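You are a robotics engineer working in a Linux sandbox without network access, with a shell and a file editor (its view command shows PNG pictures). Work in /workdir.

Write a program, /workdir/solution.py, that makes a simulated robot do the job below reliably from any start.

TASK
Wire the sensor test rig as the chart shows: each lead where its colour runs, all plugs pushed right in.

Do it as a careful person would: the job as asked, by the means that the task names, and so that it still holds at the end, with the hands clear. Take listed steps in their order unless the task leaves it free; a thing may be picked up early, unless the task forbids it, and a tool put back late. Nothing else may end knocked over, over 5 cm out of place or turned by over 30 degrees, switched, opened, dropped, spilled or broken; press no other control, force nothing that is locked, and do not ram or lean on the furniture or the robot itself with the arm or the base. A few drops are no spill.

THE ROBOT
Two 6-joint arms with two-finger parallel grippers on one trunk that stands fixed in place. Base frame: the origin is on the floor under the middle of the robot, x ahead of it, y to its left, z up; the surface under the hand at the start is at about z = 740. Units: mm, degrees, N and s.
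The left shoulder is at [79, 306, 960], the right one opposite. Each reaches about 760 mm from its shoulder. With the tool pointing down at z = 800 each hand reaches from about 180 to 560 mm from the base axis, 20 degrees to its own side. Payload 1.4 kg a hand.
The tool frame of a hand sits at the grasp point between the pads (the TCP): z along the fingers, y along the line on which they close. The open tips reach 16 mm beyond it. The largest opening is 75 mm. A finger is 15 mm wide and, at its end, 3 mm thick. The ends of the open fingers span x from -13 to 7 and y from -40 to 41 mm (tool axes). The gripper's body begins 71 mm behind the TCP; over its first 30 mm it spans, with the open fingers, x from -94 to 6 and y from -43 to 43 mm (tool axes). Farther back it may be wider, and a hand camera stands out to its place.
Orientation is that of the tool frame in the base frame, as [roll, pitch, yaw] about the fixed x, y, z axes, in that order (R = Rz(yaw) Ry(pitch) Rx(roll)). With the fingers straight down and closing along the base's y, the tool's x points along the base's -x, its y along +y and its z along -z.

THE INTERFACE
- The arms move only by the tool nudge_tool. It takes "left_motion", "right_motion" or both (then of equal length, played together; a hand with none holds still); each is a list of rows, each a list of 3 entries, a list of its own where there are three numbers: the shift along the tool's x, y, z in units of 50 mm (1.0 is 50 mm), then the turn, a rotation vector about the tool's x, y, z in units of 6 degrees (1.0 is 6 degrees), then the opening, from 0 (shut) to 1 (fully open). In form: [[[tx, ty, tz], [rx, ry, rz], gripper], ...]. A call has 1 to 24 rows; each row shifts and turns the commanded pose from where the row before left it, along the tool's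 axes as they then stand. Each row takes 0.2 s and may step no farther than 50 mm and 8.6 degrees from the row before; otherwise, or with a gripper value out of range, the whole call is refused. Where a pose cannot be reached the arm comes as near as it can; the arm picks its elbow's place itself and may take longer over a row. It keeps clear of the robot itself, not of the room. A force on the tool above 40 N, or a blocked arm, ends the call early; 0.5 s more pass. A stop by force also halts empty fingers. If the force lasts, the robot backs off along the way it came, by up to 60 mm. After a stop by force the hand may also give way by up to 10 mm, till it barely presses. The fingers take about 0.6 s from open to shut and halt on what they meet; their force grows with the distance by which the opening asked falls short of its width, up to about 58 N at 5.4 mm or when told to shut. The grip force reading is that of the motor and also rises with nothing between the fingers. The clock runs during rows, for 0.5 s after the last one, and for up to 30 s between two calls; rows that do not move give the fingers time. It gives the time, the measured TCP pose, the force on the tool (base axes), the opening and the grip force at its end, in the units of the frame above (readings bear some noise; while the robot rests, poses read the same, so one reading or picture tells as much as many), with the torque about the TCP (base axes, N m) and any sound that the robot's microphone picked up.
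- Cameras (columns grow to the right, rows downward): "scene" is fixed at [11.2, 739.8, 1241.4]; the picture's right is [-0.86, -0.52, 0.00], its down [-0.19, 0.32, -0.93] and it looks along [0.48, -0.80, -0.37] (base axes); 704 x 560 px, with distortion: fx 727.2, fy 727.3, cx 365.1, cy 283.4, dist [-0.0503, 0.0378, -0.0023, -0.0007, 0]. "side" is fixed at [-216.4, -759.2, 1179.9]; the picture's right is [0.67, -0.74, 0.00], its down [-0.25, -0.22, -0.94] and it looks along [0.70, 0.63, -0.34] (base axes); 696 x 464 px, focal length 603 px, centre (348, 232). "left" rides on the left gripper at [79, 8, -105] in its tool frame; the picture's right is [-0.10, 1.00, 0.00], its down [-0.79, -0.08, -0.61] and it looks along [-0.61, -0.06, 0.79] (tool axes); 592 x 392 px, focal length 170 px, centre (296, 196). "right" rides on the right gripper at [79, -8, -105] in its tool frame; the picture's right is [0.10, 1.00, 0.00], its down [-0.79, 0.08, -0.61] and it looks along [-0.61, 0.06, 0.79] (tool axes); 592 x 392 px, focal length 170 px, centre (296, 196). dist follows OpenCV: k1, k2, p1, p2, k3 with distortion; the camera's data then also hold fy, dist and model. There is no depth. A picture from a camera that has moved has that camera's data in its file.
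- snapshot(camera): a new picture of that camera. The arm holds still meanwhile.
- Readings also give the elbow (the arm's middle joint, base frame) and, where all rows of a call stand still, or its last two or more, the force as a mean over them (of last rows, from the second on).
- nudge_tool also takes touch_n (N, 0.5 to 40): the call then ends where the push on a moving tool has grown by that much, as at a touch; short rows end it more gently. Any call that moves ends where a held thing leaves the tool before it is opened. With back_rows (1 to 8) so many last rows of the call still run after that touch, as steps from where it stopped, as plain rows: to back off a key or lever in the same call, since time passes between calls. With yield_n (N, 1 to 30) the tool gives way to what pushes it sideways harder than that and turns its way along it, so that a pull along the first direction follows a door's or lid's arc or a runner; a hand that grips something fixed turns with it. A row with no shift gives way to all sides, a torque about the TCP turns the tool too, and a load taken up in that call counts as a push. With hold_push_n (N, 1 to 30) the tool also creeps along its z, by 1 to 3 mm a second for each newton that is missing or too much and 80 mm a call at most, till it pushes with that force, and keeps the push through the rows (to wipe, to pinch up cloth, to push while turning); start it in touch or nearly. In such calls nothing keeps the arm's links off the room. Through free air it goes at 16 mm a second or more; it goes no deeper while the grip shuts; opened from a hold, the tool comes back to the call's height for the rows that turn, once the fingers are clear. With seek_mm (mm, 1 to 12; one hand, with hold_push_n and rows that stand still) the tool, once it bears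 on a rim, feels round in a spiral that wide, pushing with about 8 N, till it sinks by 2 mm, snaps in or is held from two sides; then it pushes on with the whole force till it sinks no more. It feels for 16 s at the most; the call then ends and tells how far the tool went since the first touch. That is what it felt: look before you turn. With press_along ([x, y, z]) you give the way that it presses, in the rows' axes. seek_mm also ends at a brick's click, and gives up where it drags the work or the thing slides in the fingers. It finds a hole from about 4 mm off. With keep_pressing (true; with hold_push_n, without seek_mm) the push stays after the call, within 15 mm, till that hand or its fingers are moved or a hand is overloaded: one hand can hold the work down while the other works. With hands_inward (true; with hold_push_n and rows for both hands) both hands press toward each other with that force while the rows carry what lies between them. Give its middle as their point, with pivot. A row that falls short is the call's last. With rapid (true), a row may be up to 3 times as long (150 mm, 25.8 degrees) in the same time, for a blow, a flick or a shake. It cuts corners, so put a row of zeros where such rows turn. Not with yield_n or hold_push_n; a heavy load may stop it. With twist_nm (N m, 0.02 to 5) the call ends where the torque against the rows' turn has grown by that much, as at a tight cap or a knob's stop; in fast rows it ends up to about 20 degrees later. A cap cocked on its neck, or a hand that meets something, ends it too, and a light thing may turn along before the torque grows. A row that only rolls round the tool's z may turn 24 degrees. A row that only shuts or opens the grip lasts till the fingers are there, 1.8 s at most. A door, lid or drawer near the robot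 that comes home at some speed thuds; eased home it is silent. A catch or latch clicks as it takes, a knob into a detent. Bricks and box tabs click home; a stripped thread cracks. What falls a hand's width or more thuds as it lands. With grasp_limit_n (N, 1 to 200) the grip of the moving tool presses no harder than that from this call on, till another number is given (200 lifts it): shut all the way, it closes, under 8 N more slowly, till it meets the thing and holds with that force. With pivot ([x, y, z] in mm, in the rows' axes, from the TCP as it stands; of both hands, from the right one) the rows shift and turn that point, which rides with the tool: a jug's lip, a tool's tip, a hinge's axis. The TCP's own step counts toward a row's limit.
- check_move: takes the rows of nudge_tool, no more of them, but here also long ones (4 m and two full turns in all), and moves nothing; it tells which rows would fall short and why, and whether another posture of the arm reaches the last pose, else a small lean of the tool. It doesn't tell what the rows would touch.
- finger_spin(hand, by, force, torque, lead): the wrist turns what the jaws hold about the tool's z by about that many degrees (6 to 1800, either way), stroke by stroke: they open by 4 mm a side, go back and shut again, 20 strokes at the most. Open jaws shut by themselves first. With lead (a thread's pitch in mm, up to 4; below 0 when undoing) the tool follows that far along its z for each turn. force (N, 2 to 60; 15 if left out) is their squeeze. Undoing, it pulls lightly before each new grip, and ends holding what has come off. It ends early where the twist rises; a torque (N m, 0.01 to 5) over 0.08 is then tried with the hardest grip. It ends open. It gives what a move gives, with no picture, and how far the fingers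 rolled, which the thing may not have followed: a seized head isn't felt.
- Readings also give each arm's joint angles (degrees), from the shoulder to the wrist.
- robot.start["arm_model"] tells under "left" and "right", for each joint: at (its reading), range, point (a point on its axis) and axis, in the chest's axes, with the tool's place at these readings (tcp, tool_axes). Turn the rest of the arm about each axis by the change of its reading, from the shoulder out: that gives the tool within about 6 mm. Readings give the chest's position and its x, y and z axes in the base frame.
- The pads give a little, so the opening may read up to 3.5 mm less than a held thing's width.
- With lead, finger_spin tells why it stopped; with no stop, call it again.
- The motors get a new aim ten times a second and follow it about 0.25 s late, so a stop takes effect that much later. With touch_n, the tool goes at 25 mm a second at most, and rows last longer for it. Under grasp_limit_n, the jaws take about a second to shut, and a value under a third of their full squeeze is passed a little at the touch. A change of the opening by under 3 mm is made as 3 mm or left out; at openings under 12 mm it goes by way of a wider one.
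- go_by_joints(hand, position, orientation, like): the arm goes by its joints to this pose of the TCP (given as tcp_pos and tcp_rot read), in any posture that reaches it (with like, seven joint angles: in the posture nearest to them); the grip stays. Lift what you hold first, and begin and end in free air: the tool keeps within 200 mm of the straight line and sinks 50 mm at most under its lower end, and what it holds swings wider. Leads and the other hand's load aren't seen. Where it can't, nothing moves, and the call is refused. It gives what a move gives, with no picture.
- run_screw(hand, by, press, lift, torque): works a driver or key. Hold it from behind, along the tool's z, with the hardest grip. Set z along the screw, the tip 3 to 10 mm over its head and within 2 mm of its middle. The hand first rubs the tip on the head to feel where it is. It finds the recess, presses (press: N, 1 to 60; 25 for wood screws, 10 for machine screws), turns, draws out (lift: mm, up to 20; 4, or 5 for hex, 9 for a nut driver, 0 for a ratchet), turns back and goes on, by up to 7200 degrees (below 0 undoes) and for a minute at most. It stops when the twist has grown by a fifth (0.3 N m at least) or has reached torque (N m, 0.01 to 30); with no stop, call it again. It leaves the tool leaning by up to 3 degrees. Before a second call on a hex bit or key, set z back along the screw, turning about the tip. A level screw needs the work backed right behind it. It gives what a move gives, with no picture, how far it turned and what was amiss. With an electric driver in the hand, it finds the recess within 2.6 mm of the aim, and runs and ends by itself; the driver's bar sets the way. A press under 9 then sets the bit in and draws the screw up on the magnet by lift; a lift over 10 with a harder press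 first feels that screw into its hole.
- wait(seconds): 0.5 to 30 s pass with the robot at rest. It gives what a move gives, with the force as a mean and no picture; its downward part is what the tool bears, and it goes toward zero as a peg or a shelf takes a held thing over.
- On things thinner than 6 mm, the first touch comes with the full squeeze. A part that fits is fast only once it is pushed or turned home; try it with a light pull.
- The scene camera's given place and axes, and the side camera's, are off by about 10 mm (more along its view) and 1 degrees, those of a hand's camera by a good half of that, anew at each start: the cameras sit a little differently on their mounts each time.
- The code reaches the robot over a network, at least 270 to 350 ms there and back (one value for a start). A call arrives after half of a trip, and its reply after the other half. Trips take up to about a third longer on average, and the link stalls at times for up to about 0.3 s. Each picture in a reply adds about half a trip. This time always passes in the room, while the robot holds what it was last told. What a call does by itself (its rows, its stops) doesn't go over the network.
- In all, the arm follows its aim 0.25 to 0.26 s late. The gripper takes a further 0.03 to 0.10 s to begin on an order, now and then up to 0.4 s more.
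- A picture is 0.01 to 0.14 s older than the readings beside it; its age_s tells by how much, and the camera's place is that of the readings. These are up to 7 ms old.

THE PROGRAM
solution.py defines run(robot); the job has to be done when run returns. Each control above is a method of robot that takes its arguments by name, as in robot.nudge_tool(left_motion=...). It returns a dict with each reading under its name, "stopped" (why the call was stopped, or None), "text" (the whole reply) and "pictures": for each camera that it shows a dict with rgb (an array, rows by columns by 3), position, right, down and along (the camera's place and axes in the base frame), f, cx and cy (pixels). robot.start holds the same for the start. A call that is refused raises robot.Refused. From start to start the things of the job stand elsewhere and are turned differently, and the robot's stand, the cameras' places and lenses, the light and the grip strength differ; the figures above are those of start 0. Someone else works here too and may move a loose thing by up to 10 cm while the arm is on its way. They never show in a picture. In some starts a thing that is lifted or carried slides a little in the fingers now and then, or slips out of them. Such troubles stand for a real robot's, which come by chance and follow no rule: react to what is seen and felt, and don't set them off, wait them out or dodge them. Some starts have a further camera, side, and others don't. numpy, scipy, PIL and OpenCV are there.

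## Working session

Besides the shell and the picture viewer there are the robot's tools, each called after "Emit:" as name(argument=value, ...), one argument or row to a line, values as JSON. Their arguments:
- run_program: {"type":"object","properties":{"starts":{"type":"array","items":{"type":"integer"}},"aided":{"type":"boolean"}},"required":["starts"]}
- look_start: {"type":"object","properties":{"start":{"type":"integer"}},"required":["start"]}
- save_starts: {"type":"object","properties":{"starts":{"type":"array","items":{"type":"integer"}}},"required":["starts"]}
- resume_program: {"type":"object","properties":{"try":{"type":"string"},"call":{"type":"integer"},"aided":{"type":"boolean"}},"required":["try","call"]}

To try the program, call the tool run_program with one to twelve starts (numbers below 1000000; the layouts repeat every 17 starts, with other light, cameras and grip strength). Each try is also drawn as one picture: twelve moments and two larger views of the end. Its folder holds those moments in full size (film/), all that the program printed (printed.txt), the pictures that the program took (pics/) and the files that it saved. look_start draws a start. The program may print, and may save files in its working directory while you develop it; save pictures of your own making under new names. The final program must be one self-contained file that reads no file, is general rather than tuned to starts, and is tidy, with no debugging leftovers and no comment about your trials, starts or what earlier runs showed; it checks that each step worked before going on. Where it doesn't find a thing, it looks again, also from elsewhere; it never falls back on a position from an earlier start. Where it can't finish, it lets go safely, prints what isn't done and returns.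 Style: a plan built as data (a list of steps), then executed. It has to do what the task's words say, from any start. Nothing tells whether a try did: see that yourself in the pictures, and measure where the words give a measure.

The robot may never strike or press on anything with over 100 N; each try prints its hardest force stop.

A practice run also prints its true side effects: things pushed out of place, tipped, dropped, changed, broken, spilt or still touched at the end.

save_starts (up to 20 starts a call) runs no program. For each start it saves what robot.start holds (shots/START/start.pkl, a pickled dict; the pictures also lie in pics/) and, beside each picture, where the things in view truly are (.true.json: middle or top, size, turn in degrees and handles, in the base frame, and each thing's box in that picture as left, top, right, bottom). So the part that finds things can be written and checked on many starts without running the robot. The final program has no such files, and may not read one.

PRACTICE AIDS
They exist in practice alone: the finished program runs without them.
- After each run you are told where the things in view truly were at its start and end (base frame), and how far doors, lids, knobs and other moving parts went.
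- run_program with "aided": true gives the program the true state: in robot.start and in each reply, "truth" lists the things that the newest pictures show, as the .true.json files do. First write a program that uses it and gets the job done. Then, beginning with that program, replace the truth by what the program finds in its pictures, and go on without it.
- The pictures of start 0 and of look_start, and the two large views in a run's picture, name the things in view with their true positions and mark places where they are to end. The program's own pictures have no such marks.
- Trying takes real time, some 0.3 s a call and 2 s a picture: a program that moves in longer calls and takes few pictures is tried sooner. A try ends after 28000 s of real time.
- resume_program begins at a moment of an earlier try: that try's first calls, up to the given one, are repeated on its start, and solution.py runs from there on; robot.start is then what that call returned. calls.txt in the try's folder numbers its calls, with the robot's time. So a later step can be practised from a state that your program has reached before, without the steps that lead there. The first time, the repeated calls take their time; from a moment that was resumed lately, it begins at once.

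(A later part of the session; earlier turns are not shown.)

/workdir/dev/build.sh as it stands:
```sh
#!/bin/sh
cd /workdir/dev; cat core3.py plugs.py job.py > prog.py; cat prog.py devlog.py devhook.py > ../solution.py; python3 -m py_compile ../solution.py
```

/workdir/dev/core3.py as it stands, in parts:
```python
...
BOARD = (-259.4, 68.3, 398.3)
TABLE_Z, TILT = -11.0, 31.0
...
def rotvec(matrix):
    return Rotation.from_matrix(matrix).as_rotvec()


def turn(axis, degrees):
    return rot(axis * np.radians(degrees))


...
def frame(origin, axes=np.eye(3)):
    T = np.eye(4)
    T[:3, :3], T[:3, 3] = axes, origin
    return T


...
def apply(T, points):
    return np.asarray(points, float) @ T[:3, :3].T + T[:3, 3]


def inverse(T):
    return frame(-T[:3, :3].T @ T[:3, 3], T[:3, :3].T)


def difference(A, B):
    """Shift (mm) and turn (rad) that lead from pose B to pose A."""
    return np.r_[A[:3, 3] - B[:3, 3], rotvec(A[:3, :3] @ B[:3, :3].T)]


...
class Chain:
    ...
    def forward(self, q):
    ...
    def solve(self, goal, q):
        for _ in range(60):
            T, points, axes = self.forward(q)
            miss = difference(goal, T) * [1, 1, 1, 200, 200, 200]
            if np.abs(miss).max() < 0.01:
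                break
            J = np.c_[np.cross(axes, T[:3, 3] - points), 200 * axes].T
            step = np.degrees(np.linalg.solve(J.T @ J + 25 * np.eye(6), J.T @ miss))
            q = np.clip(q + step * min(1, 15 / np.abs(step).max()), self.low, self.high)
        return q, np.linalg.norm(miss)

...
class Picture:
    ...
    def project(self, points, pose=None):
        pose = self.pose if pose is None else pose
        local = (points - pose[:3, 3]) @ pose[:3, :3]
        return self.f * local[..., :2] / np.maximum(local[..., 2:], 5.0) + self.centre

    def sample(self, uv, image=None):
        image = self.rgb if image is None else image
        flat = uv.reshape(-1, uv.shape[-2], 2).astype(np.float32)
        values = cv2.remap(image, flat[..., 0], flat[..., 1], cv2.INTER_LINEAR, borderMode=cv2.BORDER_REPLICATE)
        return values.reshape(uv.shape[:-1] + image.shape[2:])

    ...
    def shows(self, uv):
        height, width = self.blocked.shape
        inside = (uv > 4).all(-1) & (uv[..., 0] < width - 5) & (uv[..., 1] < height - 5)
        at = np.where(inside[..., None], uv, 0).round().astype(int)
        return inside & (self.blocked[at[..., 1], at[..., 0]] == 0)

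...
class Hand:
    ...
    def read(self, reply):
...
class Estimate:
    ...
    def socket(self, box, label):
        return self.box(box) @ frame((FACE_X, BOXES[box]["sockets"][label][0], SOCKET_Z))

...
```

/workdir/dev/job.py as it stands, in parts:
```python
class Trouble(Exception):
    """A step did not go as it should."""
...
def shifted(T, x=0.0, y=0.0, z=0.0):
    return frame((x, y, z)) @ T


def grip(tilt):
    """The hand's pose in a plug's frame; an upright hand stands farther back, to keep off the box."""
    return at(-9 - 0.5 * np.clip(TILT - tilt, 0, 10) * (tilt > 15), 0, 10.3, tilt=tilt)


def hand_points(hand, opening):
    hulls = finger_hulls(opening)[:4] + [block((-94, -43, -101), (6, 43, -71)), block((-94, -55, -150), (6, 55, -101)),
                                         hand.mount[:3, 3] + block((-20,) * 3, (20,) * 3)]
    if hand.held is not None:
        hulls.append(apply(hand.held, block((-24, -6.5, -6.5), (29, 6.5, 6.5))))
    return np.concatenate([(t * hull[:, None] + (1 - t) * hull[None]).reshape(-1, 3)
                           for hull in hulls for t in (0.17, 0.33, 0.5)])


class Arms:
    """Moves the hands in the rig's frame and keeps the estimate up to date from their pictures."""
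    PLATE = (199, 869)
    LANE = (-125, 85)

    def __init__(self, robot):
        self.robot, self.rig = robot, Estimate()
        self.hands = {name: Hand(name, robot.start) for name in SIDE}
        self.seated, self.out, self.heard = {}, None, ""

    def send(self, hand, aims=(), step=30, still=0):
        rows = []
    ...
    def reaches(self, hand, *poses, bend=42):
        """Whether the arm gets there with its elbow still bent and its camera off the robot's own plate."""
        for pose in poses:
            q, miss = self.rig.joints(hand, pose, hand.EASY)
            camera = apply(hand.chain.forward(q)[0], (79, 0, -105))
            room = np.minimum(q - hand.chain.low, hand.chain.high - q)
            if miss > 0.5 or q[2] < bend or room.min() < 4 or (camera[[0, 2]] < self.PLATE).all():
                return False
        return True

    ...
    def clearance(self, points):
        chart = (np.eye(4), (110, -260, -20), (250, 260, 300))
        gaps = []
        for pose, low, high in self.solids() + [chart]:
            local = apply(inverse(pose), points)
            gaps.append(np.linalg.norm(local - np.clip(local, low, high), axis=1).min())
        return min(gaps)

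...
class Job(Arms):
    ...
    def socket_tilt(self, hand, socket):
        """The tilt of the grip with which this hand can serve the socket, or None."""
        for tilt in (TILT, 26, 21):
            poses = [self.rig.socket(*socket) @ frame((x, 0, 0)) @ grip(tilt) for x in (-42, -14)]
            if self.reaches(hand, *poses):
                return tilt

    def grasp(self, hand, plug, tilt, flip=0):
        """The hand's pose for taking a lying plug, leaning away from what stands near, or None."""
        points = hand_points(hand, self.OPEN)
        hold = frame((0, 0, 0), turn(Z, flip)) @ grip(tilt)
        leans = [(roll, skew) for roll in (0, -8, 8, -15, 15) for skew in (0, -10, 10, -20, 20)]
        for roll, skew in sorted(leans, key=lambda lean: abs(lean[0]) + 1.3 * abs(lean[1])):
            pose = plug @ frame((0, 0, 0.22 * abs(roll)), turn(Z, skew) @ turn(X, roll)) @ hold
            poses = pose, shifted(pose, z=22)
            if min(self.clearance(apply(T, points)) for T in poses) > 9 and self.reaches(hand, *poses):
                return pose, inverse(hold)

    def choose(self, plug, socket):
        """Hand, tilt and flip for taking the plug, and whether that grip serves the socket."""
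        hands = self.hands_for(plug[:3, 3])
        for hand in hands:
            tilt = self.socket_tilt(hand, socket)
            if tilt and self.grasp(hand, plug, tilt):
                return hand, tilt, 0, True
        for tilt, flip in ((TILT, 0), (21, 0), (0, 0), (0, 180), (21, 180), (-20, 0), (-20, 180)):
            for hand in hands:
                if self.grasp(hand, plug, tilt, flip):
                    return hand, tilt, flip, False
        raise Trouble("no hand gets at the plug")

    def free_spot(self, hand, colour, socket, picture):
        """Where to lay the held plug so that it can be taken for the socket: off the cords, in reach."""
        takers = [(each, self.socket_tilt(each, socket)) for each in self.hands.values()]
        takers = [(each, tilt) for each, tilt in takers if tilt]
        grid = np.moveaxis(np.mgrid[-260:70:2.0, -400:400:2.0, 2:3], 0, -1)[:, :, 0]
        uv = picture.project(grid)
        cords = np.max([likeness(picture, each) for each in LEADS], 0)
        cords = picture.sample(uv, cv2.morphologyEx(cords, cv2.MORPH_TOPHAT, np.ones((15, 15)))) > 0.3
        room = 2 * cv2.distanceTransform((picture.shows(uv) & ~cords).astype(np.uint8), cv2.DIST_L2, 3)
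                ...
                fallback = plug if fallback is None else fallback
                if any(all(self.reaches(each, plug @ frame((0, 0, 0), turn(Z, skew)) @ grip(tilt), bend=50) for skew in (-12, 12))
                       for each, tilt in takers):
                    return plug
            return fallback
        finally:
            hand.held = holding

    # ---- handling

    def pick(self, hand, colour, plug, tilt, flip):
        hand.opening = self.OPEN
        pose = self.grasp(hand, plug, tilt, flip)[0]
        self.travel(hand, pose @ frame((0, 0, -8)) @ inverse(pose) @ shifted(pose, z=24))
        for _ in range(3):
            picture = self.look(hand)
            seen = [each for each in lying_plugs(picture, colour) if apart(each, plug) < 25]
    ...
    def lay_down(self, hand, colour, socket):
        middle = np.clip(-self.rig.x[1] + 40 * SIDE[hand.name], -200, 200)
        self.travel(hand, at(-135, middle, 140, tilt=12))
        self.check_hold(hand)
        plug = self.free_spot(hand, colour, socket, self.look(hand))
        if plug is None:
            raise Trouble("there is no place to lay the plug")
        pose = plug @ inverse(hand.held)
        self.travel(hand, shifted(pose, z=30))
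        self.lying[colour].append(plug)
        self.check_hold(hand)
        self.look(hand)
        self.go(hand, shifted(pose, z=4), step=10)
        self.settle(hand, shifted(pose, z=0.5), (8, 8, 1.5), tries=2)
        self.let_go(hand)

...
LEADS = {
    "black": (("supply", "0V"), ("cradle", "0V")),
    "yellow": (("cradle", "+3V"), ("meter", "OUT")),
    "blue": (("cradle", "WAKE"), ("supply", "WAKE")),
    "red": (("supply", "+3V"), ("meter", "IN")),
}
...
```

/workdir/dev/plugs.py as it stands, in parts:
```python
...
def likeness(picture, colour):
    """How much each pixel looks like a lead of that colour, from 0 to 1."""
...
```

```bash
cd /workdir/dev; python3 - <<'EOF'
s=open('core3.py').read()
s=s.replace('''    return Rotation.from_matrix(matrix).as_rotvec()''','''    axis = np.array([matrix[2, 1] - matrix[1, 2], matrix[0, 2] - matrix[2, 0], matrix[1, 0] - matrix[0, 1]]) / 2
    sine, cosine = np.linalg.norm(axis), (np.trace(matrix) - 1) / 2
    if cosine < -0.9:
        return Rotation.from_matrix(matrix).as_rotvec()
    return axis * np.arctan2(sine, cosine) / max(sine, 1e-12)''')
s=s.replace('''        for _ in range(60):
            T, points, axes = self.forward(q)
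            miss = difference(goal, T) * [1, 1, 1, 200, 200, 200]
            if np.abs(miss).max() < 0.01:
                break
''','''        size = np.inf
        for k in range(60):
            T, points, axes = self.forward(q)
            miss = difference(goal, T) * [1, 1, 1, 200, 200, 200]
            before, size = size, np.linalg.norm(miss)
            if size < 0.01 or (k > 10 and size > 0.99 * before):
                break
''').replace("        return q, np.linalg.norm(miss)","        return q, size")
open('core3.py','w').write(s)
s=open('job.py').read()
s=s.replace('''    PLATE = (199, 869)
''','')
s=s.replace('''            camera = apply(hand.chain.forward(q)[0], (79, 0, -105))
            room = np.minimum(q - hand.chain.low, hand.chain.high - q)
            if miss > 0.5 or q[2] < bend or room.min() < 4 or (camera[[0, 2]] < self.PLATE).all():
''','''            room = np.minimum(q - hand.chain.low, hand.chain.high - q)
            if miss > 0.5 or q[2] < bend or room.min() < 4 or plate_room(hand.chain.forward(q)[0]) < 5:
''')
s=s.replace('''def hand_points(''','''def plate_room(pose):
    """How far the camera of a hand at this pose (base frame) keeps off the plate that carries the arms."""
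    x, _, z = apply(pose, (79, 0, -105))
    return np.hypot(max(x - 165, 0), max(z - 837, 0)) - 28


def hand_points(''')
a=s.index('    def free_spot'); b=s.index('    # ---- handling')
s=s[:a]+'''    def cord_room(self, picture):
        """A function that tells for points on the board how far off the nearest cord lies."""
        near, far, half = BOARD
        grid = np.moveaxis(np.mgrid[near:far:2.0, -half:half:2.0, 2:3], 0, -1)[:, :, 0]
        uv = picture.project(grid)
        leads = np.max([likeness(picture, colour) for colour in LEADS], 0)
        cords = picture.sample(uv, cv2.morphologyEx(leads, cv2.MORPH_TOPHAT, np.ones((15, 15)))) > 0.3
        room = 2 * cv2.distanceTransform(cords.astype(np.uint8) ^ 1, cv2.DIST_L2, 3) * np.where(picture.shows(uv), 1, 0.4)
        return lambda points: room[tuple(((points[:, :2] - (near, -half)) / 2).astype(int).clip(0, np.subtract(room.shape, 1)).T)]

    def free_spot(self, hand, colour, socket, picture):
        """Where to lay the held plug so that it can be taken for the socket: off the cords, in reach."""
        takers = [(each, tilt) for each in self.hands.values() if (tilt := self.socket_tilt(each, socket))]
        anchors = [self.rig.socket(*each)[:3, 3] for each, lead in self.seated.items() if lead == colour]
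        room, hold, spots = self.cord_room(picture), inverse(hand.held), []
        for x, y, yaw in np.mgrid[-200:-75:10, -300:301:12, -60:61:15].reshape(3, -1).T:
            plug = frame((x, y, 6.5), turn(Z, yaw))
            crowded = np.maximum(0, (10, 26, 24, 12) - room(apply(plug, np.outer((-35, -12, 0, 22), X)))).sum()
            stretched = sum(max(0, np.linalg.norm(plug[:3, 3] - anchor) - 360) for anchor in anchors)
            cramped = max(0, 12 - plate_room(shifted(plug @ grip(21), *self.rig.x[:3])))
            aside = 0.8 * abs(yaw) + 0.25 * abs(y + self.rig.x[1]) + 0.2 * abs(x + 135)
            spots.append((6 * crowded + stretched + 15 * cramped + aside, plug))
        points, fitting = hand_points(hand, self.OPEN), []
        for _, plug in sorted(spots, key=lambda spot: spot[0])[:1200]:
            if self.clearance(apply(plug @ hold, points)) > 14 and self.reaches(hand, plug @ hold):
                fitting.append(plug)
                if any(self.reaches(each, shifted(plug, x=-5) @ grip(tilt), bend=52) for each, tilt in takers):
                    return plug
        if not fitting:
            raise Trouble("there is no place to lay the plug")
        return fitting[0]

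'''+s[b:]
s=s.replace('''        if plug is None:
            raise Trouble("there is no place to lay the plug")
        pose = plug''','''        pose = plug''')
s=s.replace('''        for tilt, flip in ((TILT, 0), (21, 0), (0, 0)''','''        for tilt, flip in ((21, 0), (0, 0)''')
open('job.py','w').write(s)
EOF
./build.sh; timeout 280 python3 mock.py 5 7 8 9 > m1.txt & timeout 280 python3 mock.py 11 16 55 2 4; wait; cat m1.txt
```

```text
11 blaL31 blaL21 lay(-120,48,0) blaR31 yelR31 yelR31 bluR31 bluR31 redL31 redL31 | t 276 calls 126 cpu 4 []
16 blaL31 blaL21 lay(-140,60,0) blaR31 yelR31 yelR31 bluR31 bluR31 redL31 redL31 | t 276 calls 126 cpu 4 []
55 blaL21 lay(-120,24,-59) blaL21 lay(-120,24,-59) blaL21 lay(-120,24,-59) blaL21 lay(-120,24,-59) blaL21 lay(-120,24,-59) blaL21 lay(-120,24,-59) blaL21 lay(-120,24,-59) blaL21 lay(-120,24,-59) FAIL black is not in supply 0V: None blaL21 lay(-120,24,-59) blaL21 lay(-120,24,-59) blaL21 lay(-120,24,-59) blaL21 lay(-120,24,-59) blaL21 lay(-120,24,-59) blaL21 lay(-120,24,-59) blaL21 lay(-120,24,-59) blaL21 lay(-120,24,-59) FAIL black is not in cradle 0V: None yelR21 lay(-120,24,59) yelR21 lay(-120,24,59) yelR21 lay(-120,24,59) yelR21 lay(-120,24,59) yelR21 lay(-120,24,59) yelR21 lay(-120,24,59) yelR21 lay(-120,24,59) yelR21 lay(-120,24,59) FAIL yellow is not in cradle +3V: None yelR21 lay(-120,24,59) yelR21 lay(-120,24,59) yelR21 lay(-120,24,59) yelR21 lay(-120,24,59) yelR21 lay(-120,24,59) yelR21 lay(-120,24,59) yelR21 lay(-120,24,59) yelR21 lay(-120,24,59) FAIL yellow is not in meter OUT: None bluR21 lay(-120,24,59) bluR21 lay(-120,24,59) bluR21 lay(-120,24,59) bluR21 lay(-120,24,59) bluR21 lay(-120,24,59) bluR21 lay(-120,24,59) bluR21 lay(-120,24,59) bluR21 lay(-120,24,59) FAIL blue is not in cradle WAKE: None bluR21 lay(-120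,24,59) bluR21 lay(-120,24,59) bluR21 lay(-120,24,59) bluR21 lay(-120,24,59) bluR21 lay(-120,24,59) bluR21 lay(-120,24,59) bluR21 lay(-120,24,59) bluR21 lay(-120,24,59) FAIL blue is not in supply WAKE: None redL21 lay(-120,24,-59) redL21 lay(-120,24,-59) redL21 lay(-120,24,-59) redL21 lay(-120,24,-59) redL21 lay(-120,24,-59) redL21 lay(-120,24,-59) redL21 lay(-120,24,-59) redL21 lay(-120,24,-59) FAIL red is not in supply +3V: None redL21 lay(-120,24,-59) redL21 lay(-120,24,-59) redL21 lay(-120,24,-59) redL21 lay(-120,24,-59) redL21 lay(-120,24,-59) redL21 lay(-120,24,-59) redL21 lay(-120,24,-59) redL21 lay(-120,24,-59) FAIL red is not in meter IN: None | t 1878 calls 840 cpu 234 []
2 blaL31 blaL31 yelR31 yelR31 bluR31 bluR21 lay(-120,12,0) bluL31 redL31 redL31 | t 274 calls 125 cpu 4 []
4 blaL31 blaL21 lay(-120,96,0) blaR31 yelR31 yelR31 bluR31 bluR31 redL31 redL31 | t 275 calls 126 cpu 4 []
5 blaL21 blaL21 lay(-110,24,-45) blaR21 yelR21 yelR21 bluR21 bluR21 redL21 redL21 | t 278 calls 126 cpu 5 []
7 blaL21 blaR21 yelR21 yelR21 bluR21 bluR21 redL21 redL21 | t 254 calls 113 cpu 3 []
8 blaL31 blaL21 lay(-140,72,0) blaR31 yelR31 yelR31 bluR31 bluR21 lay(-140,72,0) bluL31 redL31 redL31 | t 300 calls 138 cpu 5 []
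9 blaL21 blaL21 lay(-110,96,-45) blaR21 yelR21 yelR21 bluR21 bluR21 redL21 redL21 | t 278 calls 126 cpu 4 []/workdir/dev/prog.py:857: RuntimeWarning: overflow encountered in multiply
  room = 2 * cv2.distanceTransform(cords.astype(np.uint8) ^ 1, cv2.DIST_L2, 3) * np.where(picture.shows(uv), 1, 0.4)
/workdir/dev/prog.py:857: RuntimeWarning: overflow encountered in multiply
  room = 2 * cv2.distanceTransform(cords.astype(np.uint8) ^ 1, cv2.DIST_L2, 3) * np.where(picture.shows(uv), 1, 0.4)
```

```bash
cd /workdir/dev && wc -l core3.py plugs.py job.py devlog.py devhook.py mock.py build.sh && cat core3.py
```

```text
  457 core3.py
  120 plugs.py
  481 job.py
   43 devlog.py
   58 devhook.py
   41 mock.py
    2 build.sh
 1202 total
import itertools

import cv2
import numpy as np
from scipy.spatial.transform import Rotation

X, Y, Z = np.eye(3)
SIDE = {"left": 1, "right": -1}
COLOURS = dict(red=(190, 50, 45), blue=(50, 90, 190), black=(45, 45, 45), yellow=(225, 180, 35),
               supply=(125, 125, 125), meter=(190, 100, 35), cradle=(170, 160, 120), lcd=(120, 130, 100),
               board=(165, 165, 165), wood=(200, 155, 90), shade=(100, 100, 100), light=(150, 150, 150))
BOXES = {
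    "supply": dict(y=145, half=65, sockets={"WAKE": (40, "blue"), "0V": (0, "black"), "+3V": (-40, "red")},
                   lcd=(-5.7, -59, 62.4)),
    "meter": dict(y=0, half=50, sockets={"IN": (20, "red"), "OUT": (-20, "black")}, lcd=(-5.7, -45, 64.0)),
    "cradle": dict(y=-145, half=65, sockets={"+3V": (40, "red"), "0V": (0, "black"), "WAKE": (-40, "blue")},
                   lcd=(-5.8, -59, 62.8)),
}
FACE_X, BOX_TOP, SOCKET_Z, RING_R = -50.0, 85.0, 31.5, 9.3
BOARD = (-259.4, 68.3, 398.3)
TABLE_Z, TILT = -11.0, 31.0


def rot(vector):
    return cv2.Rodrigues(np.asarray(vector, float))[0]


def rotvec(matrix):
    axis = np.array([matrix[2, 1] - matrix[1, 2], matrix[0, 2] - matrix[2, 0], matrix[1, 0] - matrix[0, 1]]) / 2
    sine, cosine = np.linalg.norm(axis), (np.trace(matrix) - 1) / 2
    if cosine < -0.9:
        return Rotation.from_matrix(matrix).as_rotvec()
    return axis * np.arctan2(sine, cosine) / max(sine, 1e-12)


def turn(axis, degrees):
    return rot(axis * np.radians(degrees))


def unit(v):
    return v / (np.linalg.norm(v, axis=-1, keepdims=True) + 1e-12)


def frame(origin, axes=np.eye(3)):
    T = np.eye(4)
    T[:3, :3], T[:3, 3] = axes, origin
    return T


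def nudge(v):
    return frame(v[:3], rot(np.radians(v[3:6])))


def apply(T, points):
    return np.asarray(points, float) @ T[:3, :3].T + T[:3, 3]


def inverse(T):
    return frame(-T[:3, :3].T @ T[:3, 3], T[:3, :3].T)


def difference(A, B):
    """Shift (mm) and turn (rad) that lead from pose B to pose A."""
    return np.r_[A[:3, 3] - B[:3, 3], rotvec(A[:3, :3] @ B[:3, :3].T)]


def apart(A, B):
    return np.linalg.norm(A[:3, 3] - B[:3, 3])


def yaw_of(T):
    return np.degrees(np.arctan2(-T[0, 1], T[1, 1]))


def hand_axes(yaw=0.0, tilt=TILT, roll=0.0):
    return turn(Z, yaw) @ turn(X, roll) @ turn(Y, 180 - tilt)


class Chain:
    USED = [0, 1, 3, 4, 5, 6]

    def __init__(self, start, name):
        model, chest = start["arm_model"][name], np.array(start["chest position"])
        self.at = np.array(model["at"])[self.USED]
        self.low, self.high = np.array(model["range"])[self.USED].T
        self.points = np.array(model["point"])[self.USED] + chest
        self.axes = unit(np.array(model["axis"])[self.USED])
        self.tool = frame(model["tcp"] + chest, Rotation.from_matrix(np.array(model["tool_axes"]).T).as_matrix())

    def forward(self, q):
        R, t, points, axes = np.eye(3), np.zeros(3), [], []
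        for point, axis, angle in zip(self.points, self.axes, q - self.at):
            points.append(R @ point + t)
            axes.append(R @ axis)
            R = R @ turn(axis, angle)
            t = points[-1] - R @ point
        return frame(t, R) @ self.tool, np.array(points), np.array(axes)

    def solve(self, goal, q):
        size = np.inf
        for k in range(60):
            T, points, axes = self.forward(q)
            miss = difference(goal, T) * [1, 1, 1, 200, 200, 200]
            before, size = size, np.linalg.norm(miss)
            if size < 0.01 or (k > 10 and size > 0.99 * before):
                break
            J = np.c_[np.cross(axes, T[:3, 3] - points), 200 * axes].T
            step = np.degrees(np.linalg.solve(J.T @ J + 25 * np.eye(6), J.T @ miss))
            q = np.clip(q + step * min(1, 15 / np.abs(step).max()), self.low, self.high)
        return q, size

    def levers(self, q):
        T, points, axes = self.forward(q)
        hand = 0.8 * points[5] + 0.2 * T[:3, 3]
        masses = [(1.5, points[1:3].mean(0)), (1.0, points[2:4].mean(0)), (0.8, points[3:5].mean(0)), (0.9, hand)]
        return np.array([sum(-0.0098 * m * axes[j] @ np.cross(c - points[j], Z) for m, c in masses[j - 1:])
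                         for j in (1, 2, 3)])


class Edges:
    """Sample points on known edges: place, direction, outward side, colour step, weight, facing, owner."""

    def __init__(self):
        self.rows = []

    def add(self, point, along, out, inside, outside, weight=1.0, facing=(0, 0, 0), owner=0):
        step = np.subtract(COLOURS[outside], COLOURS[inside])
        self.rows.append(np.r_[point, unit(np.array(along, float)), out, step, weight, facing, owner])

    def line(self, a, b, count, *rest, **more):
        for t in (np.arange(count) + 0.5) / count:
            self.add(np.add(a, t * np.subtract(b, a)), np.subtract(b, a), *rest, **more)

    def done(self):
        rows = np.array(self.rows)
        self.points, self.along, self.out, self.step = np.split(rows[:, :12], 4, axis=1)
        self.weight, self.facing, self.owner = rows[:, 12], rows[:, 13:16], rows[:, 16].astype(int)
        return self


def rig_edges():
    e = Edges()
    for k, (name, box) in enumerate(BOXES.items()):
        half, front = box["half"], dict(facing=-X, owner=k)
        for y, colour in box["sockets"].values():
            for a in np.arange(20) * np.pi / 10:
                out = np.cos(a) * Y + np.sin(a) * Z
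                e.add([FACE_X, y, SOCKET_Z] + RING_R * out, np.cross(X, out), out, colour, name, 1.0, **front)
        left, right, low = box["lcd"]
        e.line((FACE_X, left - 2, low), (FACE_X, right + 3, low), 6, -Z, "lcd", name, 0.4, **front)
        e.line((FACE_X, left, 66), (FACE_X, left, 78), 3, Y, "lcd", name, 0.4, **front)
        e.line((FACE_X + 1.7, half - 6, 0), (FACE_X + 1.7, 6 - half, 0), 14, -Z, name, "board", 0.5, **front)
        e.line((FACE_X, half - 6, 81.7), (FACE_X, 6 - half, 81.7), 10, Z, "shade", "light", 0.15, **front)
        for s in (1, -1):
            e.line((-44, s * half, 2), (44, s * half, 2), 9, -Z, "shade", "light", 0.2, s * Y, k)
    near, far, half = BOARD
    rim = ("board", "wood", 0.6, Z, len(BOXES))
    for s in (1, -1):
        e.line((near + 5, s * half, 0), (far - 4, s * half, 0), 30, s * Y, *rim)
        e.line((far, s * 235, 0), (far, s * (half - 4), 0), 16, X, *rim)
    e.line((near, 5 - half, 0), (near, half - 5, 0), 40, -X, *rim)
    return e.done()


def finger_edges(width):
    e = Edges()
    for s in (1, -1):
        outer = [(7.2, 2.8, 12.8), (7.2, 7.2, -12), (7.2, 7.8, -14), (7.2, 18.3, -39)]
        inner = [(-8.3, 0, 10.8), (-17.2, 0, 0), (-29.1, 0, -20), (-42, 0, -38)]
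        tip = [(7.2, 0.8, 14), (7.2, 1.8, 14)]
        for corners, spans, out in ((outer, [(0, 8), (2, 14)], s * Y), (inner, [(0, 5), (1, 6), (2, 6)], -s * Y),
                                    (tip, [(0, 2)], Z)):
            corners = (np.array(corners) + width / 2 * Y) * [1, s, 1]
            for k, count in spans:
                e.line(corners[k], corners[k + 1], count, out, "black", "shade")
    return e.done()


def finger_hulls(width):
    finger = np.array([(7.2, 0, 14), (7.2, 2.6, 14), (-6, 0, 14), (7.2, 7.4, -13), (7.2, 0, -13), (-25, 0, -13)])
    root = np.r_[finger[3:], [(7.2, 29, -62), (7.2, 0, -62), (-65, 0, -62), (-65, 29, -62)]]
    hulls = [(part + width / 2 * Y) * [1, s, 1] for part in (finger, root) for s in (1, -1)]
    return hulls + [block((-94, -48, -130), (7, 48, -58))]


def block(low, high):
    return np.array([(x, y, z) for x in (low[0], high[0]) for y in (low[1], high[1]) for z in (low[2], high[2])], float)


class Picture:
    def __init__(self, data, pose):
        self.rgb = data["rgb"].astype(np.float32)
        self.f, self.centre = data["f"], np.array([data["cx"], data["cy"]]) - 0.5
        self.pose = pose
        self.blocked = np.zeros(self.rgb.shape[:2], np.uint8)

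    def project(self, points, pose=None):
        pose = self.pose if pose is None else pose
        local = (points - pose[:3, 3]) @ pose[:3, :3]
        return self.f * local[..., :2] / np.maximum(local[..., 2:], 5.0) + self.centre

    def sample(self, uv, image=None):
        image = self.rgb if image is None else image
        flat = uv.reshape(-1, uv.shape[-2], 2).astype(np.float32)
        values = cv2.remap(image, flat[..., 0], flat[..., 1], cv2.INTER_LINEAR, borderMode=cv2.BORDER_REPLICATE)
        return values.reshape(uv.shape[:-1] + image.shape[2:])

    def cover(self, hulls, margin, pose=None, mask=None):
        mask = self.blocked if mask is None else mask
        for hull in hulls:
            outline = cv2.convexHull(np.clip(self.project(hull, pose), -4000, 4000).round().astype(np.int32))
            cv2.fillConvexPoly(mask, outline, 1)
            if margin:
                cv2.polylines(mask, [outline], True, 1, 2 * margin)

    def shows(self, uv):
        height, width = self.blocked.shape
        inside = (uv > 4).all(-1) & (uv[..., 0] < width - 5) & (uv[..., 1] < height - 5)
        at = np.where(inside[..., None], uv, 0).round().astype(int)
        return inside & (self.blocked[at[..., 1], at[..., 0]] == 0)

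    def find_edges(self, points, along, out, step, reach, pose=None):
        """Seeks each edge across its run; gives found or not, the pixel and the normal."""
        uv = self.project(points, pose)
        run = self.project(points + along, pose) - uv
        normal = unit(run[:, ::-1] * [1, -1])
        normal *= np.sign(((self.project(points + out, pose) - uv) * normal).sum(1))[:, None]
        s = np.arange(-reach - 1.5, reach + 1.6, 0.5)
        profile = (self.sample(uv[:, None] + s[:, None] * normal[:, None]) * unit(step)[:, None]).sum(-1)
        rise, s = profile[:, 4:] - profile[:, :-4], s[2:-2]
        k = (rise * np.exp(-0.5 * (s / reach) ** 2)).argmax(1).clip(1, len(s) - 2)
        a, b, c = (rise[np.arange(len(k)), k + d] for d in (-1, 0, 1))
        offset = s[k] + 0.5 * np.clip(0.5 * (a - c) / np.minimum(a - 2 * b + c, -1e-6), -1, 1)
        found = (b > np.maximum(6, 0.12 * np.linalg.norm(step, axis=1))) & (b >= a) & (b >= c)
        return found, uv + offset[:, None] * normal, normal

    def whiten(self):
        grid = np.array([(x, y, 0.0) for x in np.linspace(-230, 40, 12) for y in np.linspace(-370, 370, 40)
                         if x < -80 or abs(y) > 235])
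        uv = self.project(grid)
        colours = self.sample(uv[self.shows(uv)][None])[0]
        grey = colours[np.ptp(np.log(colours + 5), axis=1) <= np.percentile(np.ptp(np.log(colours + 5), axis=1), 70)]
        self.rgb *= (COLOURS["board"] / np.median(grey, 0)).astype(np.float32)


def slopes(function, x, steps):
    base = function(x)
    return base, np.array([(function(x + step * e) - base) / step for step, e in zip(steps, np.eye(len(x)))]).T


class Hand:
    PLAY = np.array([0.17, 0.07, 0.04, 0.05, 0.06, 0.04])
    SLACK = np.array([0.7, 1.1, 0.9, 0.8, 0.75, 0.65])
    STIFFNESS = np.array([80, 80, 80, 10, 10, 10])
    EASY = np.array([0.0, 30, 100, 20, 90, 0])

    def __init__(self, name, start):
        self.name, self.chain, s = name, Chain(start, name), SIDE[name]
        axes = np.array([(-0.0973 * s, 0.9953, 0), (-0.787, -0.077 * s, -0.612), (-0.609, -0.0595 * s, 0.791)]).T
        self.mount = frame((79, 8 * s, -104.5), Rotation.from_matrix(axes).as_matrix())
        self.link = self.q = self.held = None
        self.read(start)
        self.aim, self.opening, self.heading, self.seen_at = self.read_pose, self.width, np.zeros(6), None

    def command(self):
        return self.chain.solve(self.aim, self.q)[0]

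    def read(self, reply):
        name = self.name
        self.read_pose = frame(reply[name + "_tcp_pos"],
                               Rotation.from_euler("xyz", reply[name + "_tcp_rot"], degrees=True).as_matrix())
        self.q = self.chain.solve(self.read_pose, np.array(reply[name + "_joint angles"])[Chain.USED])[0]
        self.link = self.q if self.link is None else np.clip(self.link, self.q - self.PLAY, self.q + self.PLAY)
        self.width, self.force = reply[name + "_gripper_width"], np.array(reply[name + "_contact_force"])


class Estimate:
    """Kalman filter over the rig's place, the boxes' places and the errors of both arms."""
    RIG, BOX = slice(0, 4), slice(4, 13)
    ARM = {"left": slice(13, 34), "right": slice(34, 55)}
    LOCAL = np.array([0.8, 0.8, 0.8, 0.15, 0.2, 0.15])

    def __init__(self):
        arm = np.r_[0.7, 1, 1, 3, 2, 2, [9] * 3, [1.2] * 3, 0.07, 0.07, 0.3, self.LOCAL]
        self.x = np.zeros(55)
        self.x[self.RIG] = 470, -70, 751, 0
        for name in SIDE:
            self.x[self.ARM[name]][12:15] = 0.07, 0.08, 0.25
        self.P = np.diag(np.r_[90, 130, 8, 4, [1.0, 1.0, 0.4] * 3, arm, arm] ** 2)
        self.edges = rig_edges()

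    def box(self, name, x=None):
        k = list(BOXES).index(name)
        dx, dy, yaw = (self.x if x is None else x)[self.BOX][3 * k:3 * k + 3]
        return frame((dx, BOXES[name]["y"] + dy, 0), turn(Z, yaw))

    def socket(self, box, label):
        return self.box(box) @ frame((FACE_X, BOXES[box]["sockets"][label][0], SOCKET_Z))

    def parts(self, hand, levers, x):
        rig, arm = x[self.RIG], x[self.ARM[hand.name]]
        bend = arm[:6] + np.r_[0, arm[12:15] * levers, 0, 0]
        return inverse(frame(rig[:3], turn(Z, rig[3]))), bend, nudge(arm[6:12]) @ nudge(arm[15:21])

    def pose(self, hand, x=None, levers=None):
        levers = hand.chain.levers(hand.link) if levers is None else levers
        stand, bend, tail = self.parts(hand, levers, self.x if x is None else x)
        return stand @ hand.chain.forward(hand.link + bend)[0] @ tail

    def joints(self, hand, goal, q=None):
        q = hand.q if q is None else q
        for _ in range(2):
            stand, bend, tail = self.parts(hand, hand.chain.levers(q), self.x)
            q, miss = hand.chain.solve(inverse(stand) @ goal @ inverse(tail), q + bend)
            q = q - bend
        return q, miss

    def age(self, hand):
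        here = hand.read_pose[:3, 3]
        moved = 1e3 if hand.seen_at is None else np.linalg.norm(here - hand.seen_at)
        keep, hand.seen_at = 0.93 * np.exp(-moved / 150), here
        local = np.arange(55)[self.ARM[hand.name]][15:]
        self.x[local] *= keep
        self.P[local] *= keep
        self.P[:, local] *= keep
        self.P[local, local] += (1 - keep ** 2) * self.LOCAL ** 2
        boxes = np.arange(55)[self.BOX]
        self.P[boxes, boxes] += np.tile([0.1, 0.1, 0.05], 3) ** 2

    def loosen(self, name):
        """Allows for a box having been shoved a little."""
        k = self.BOX.start + 3 * list(BOXES).index(name)
        self.P[k:k + 3, k:k + 3] += np.diag([1.5, 0.5, 0.5]) ** 2

    def placed(self, x):
        e = self.edges
        poses = np.array([self.box(name, x) for name in BOXES] + [np.eye(4)])[e.owner]
        spin = lambda v: np.einsum("nij,nj->ni", poses[:, :3, :3], v)
        return spin(e.points) + poses[:, :3, 3], spin(e.along), spin(e.out), spin(e.facing), poses[:, :3, 3]

    def behind_boxes(self, eye, points, x=None):
        hidden = np.zeros(points.shape[:-1], bool)
        for name, box in BOXES.items():
            local = inverse(self.box(name, x))
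            start = apply(local, eye)
            ray = apply(local, points) - start + 1e-9
            a = (np.array([-49, 1 - box["half"], 2.5]) - start) / ray
            b = (np.array([49, box["half"] - 1, BOX_TOP - 1]) - start) / ray
            enter, leave = np.minimum(a, b).max(-1), np.maximum(a, b).min(-1)
            hidden |= (enter < leave) & (enter < 0.99) & (leave > 0)
        return hidden

    def camera_slopes(self, hand, x, levers):
        camera = self.pose(hand, x, levers) @ hand.mount
        J = np.zeros((6, 55))
        for k in np.r_[np.arange(55)[self.RIG], np.arange(55)[self.ARM[hand.name]]]:
            J[:, k] = difference(self.pose(hand, x + 0.01 * np.eye(55)[k], levers) @ hand.mount, camera) / 0.01
        return J

    def descend(self, hand, picture, x, J, levers, points, pixels, normals, weights, scale, owner=None, pivots=None):
        """One Gauss-Newton step; points are to fall on the lines through pixels."""
        camera = self.pose(hand, x, levers) @ hand.mount
        misfit = lambda p: ((picture.project(p, camera) - pixels) * normals).sum(1)
        r = misfit(points)
        G = np.array([(misfit(points + 0.01 * e) - r) / 0.01 for e in np.eye(3)]).T
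        H = -np.c_[G, np.cross(points - camera[:3, 3], G)] @ J
        if owner is not None:
            for k in range(len(BOXES)):
                own = owner == k
                swing = np.radians(np.cross(points[own] - pivots[own], G[own])[:, 2])
                H[own, 4 + 3 * k:7 + 3 * k] = np.c_[G[own, :2], swing]
        w = weights / (1 + (r / scale) ** 2)
        prior = np.linalg.inv(self.P)
        information = prior + H.T @ (w[:, None] * H)
        return x - np.linalg.solve(information, H.T @ (w * r) + prior @ (x - self.x)), information, r

    def fit(self, hand, picture, x, reaches):
        e, levers = self.edges, hand.chain.levers(hand.link)
        J = self.camera_slopes(hand, x, levers)
        for reach in reaches:
            camera = self.pose(hand, x, levers) @ hand.mount
            points, along, out, facing, _ = self.placed(x)
            eye = camera[:3, 3]
            seen = (picture.shows(picture.project(points, camera)) & ((unit(eye - points) * facing).sum(1) > 0.15)
                    & ((points - eye) @ camera[:3, 2] > 30) & ~self.behind_boxes(eye, points, x))
            found, pixels, normals = picture.find_edges(points, along, out, e.step, reach, camera)
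            use = found & seen
            for _ in range(3):
                points, _, _, _, pivots = self.placed(x)
                x, information, r = self.descend(hand, picture, x, J, levers, points[use], pixels[use], normals[use],
                                                 4 * e.weight[use] * min(1, 4 / reach ** 2), 0.25 * reach,
                                                 e.owner[use], pivots[use])
        good = np.zeros(len(use), bool)
        good[use] = np.abs(r) < 0.7
        return dict(x=x, information=information, good=good, seen=seen, score=e.weight[good].sum(),
                    share=e.weight[good].sum() / max(e.weight[seen].sum(), 1))

    def guesses(self, hand, picture):
        """States that put a box's red and blue rings on a fitting pair of blobs."""
        r, g, b = np.moveaxis(cv2.GaussianBlur(picture.rgb, (0, 0), 0.8), 2, 0)
        blobs = {}
        for colour, mask in (("red", (r > 1.6 * g) & (g < 1.6 * b) & (r > 50)), ("blue", (b > 1.4 * r) & (b > 45))):
            _, _, stats, centres = cv2.connectedComponentsWithStats(mask.astype(np.uint8))
            blobs[colour] = [(c, np.sqrt(s[4])) for s, c in zip(stats[1:], centres[1:])
                             if 12 < s[4] < 900 and s[4] > 0.45 * s[2] * s[3]]
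        levers = hand.chain.levers(hand.link)
        J = self.camera_slopes(hand, self.x, levers)
        for (red, size), (blue, other) in ((a, b) for a in blobs["red"] for b in blobs["blue"]):
            if not (0.5 < size / other < 2 and 3 < np.linalg.norm(red - blue) / max(size, other) < 10):
                continue
            for box in ("supply", "cradle"):
                points = np.repeat([self.socket(box, label)[:3, 3] for label in ("+3V", "WAKE")], 2, axis=0)
                x = self.x
                for _ in range(6):
                    x, _, r = self.descend(hand, picture, x, J, levers, points, np.repeat([red, blue], 2, axis=0),
                                           np.tile(np.eye(2), (2, 1)), np.ones(4), 1e3)
                if np.abs(r).max() < 3 and (x - self.x) @ np.linalg.solve(self.P, x - self.x) < 40:
                    yield x

    def update(self, hand, picture):
        """Fits the rig to a hand's picture and learns from it; tells whether that worked."""
        self.age(hand)
        best = self.fit(hand, picture, self.x, (5, 3, 2, 2))
        if best["share"] < 0.55:
            for x in self.guesses(hand, picture):
                best = max(best, self.fit(hand, picture, x, (8, 6, 4, 3, 2)), key=lambda f: f["score"])
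            best = self.fit(hand, picture, best["x"], (3, 2, 2))
        picture.fit = best
        if best["share"] < 0.45 or best["score"] < 8:
            return False
        self.x, self.P = best["x"], np.linalg.inv(best["information"])
        picture.pose = self.pose(hand) @ hand.mount
        return True


def fit_mount(hand, shots):
    """Finds the camera's place on the hand from the outline of the fingers in (picture, width) pairs."""
    nominal = hand.mount
    mount = lambda x: frame(nominal[:3, 3] + x[:3], rot(np.radians(x[3:6])) @ nominal[:3, :3])
    models = [(picture, finger_edges(width)) for picture, width in shots]
    shifts = np.mgrid[-14:15:2, -12:13:1.5, -14:15:2].reshape(3, -1).T
    score = 0
    for picture, e in models:
        grey = np.log(cv2.GaussianBlur(picture.rgb.mean(2), (0, 0), 0.8) + 10)
        inner, outer = (picture.sample(picture.project(e.points + d * e.out - shifts[:, None], nominal), grey)
                        for d in (-1.5, 1.5))
        score += np.clip(outer - inner, -0.3, 0.7).mean(1)
    x = np.r_[shifts[score.argmax()], 0, 0, 0, 0]
    prior = 1 / np.array([5, 5, 5, 0.45, 0.45, 0.45, 0.4]) ** 2
    for reach in (4, 3, 2, 2, 2):
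        hits = [picture.find_edges(e.points, e.along, e.out, e.step, reach, mount(x)) for picture, e in models]
        misfit = lambda v: np.concatenate([((picture.project(e.points, mount(v)) - pixels) * normals).sum(1)[found]
                                           for (picture, e), (found, pixels, normals) in zip(models, hits)]) + v[6]
        r, J = slopes(misfit, x, [0.01] * 7)
        w = 6 / (1 + (r / (0.25 * reach)) ** 2)
        x = x - np.linalg.solve(J.T @ (w[:, None] * J) + np.diag(prior), J.T @ (w * r) + prior * x)
    return mount(x), (np.abs(r) < 0.6).sum() / sum(len(e.points) for _, e in models), x
```

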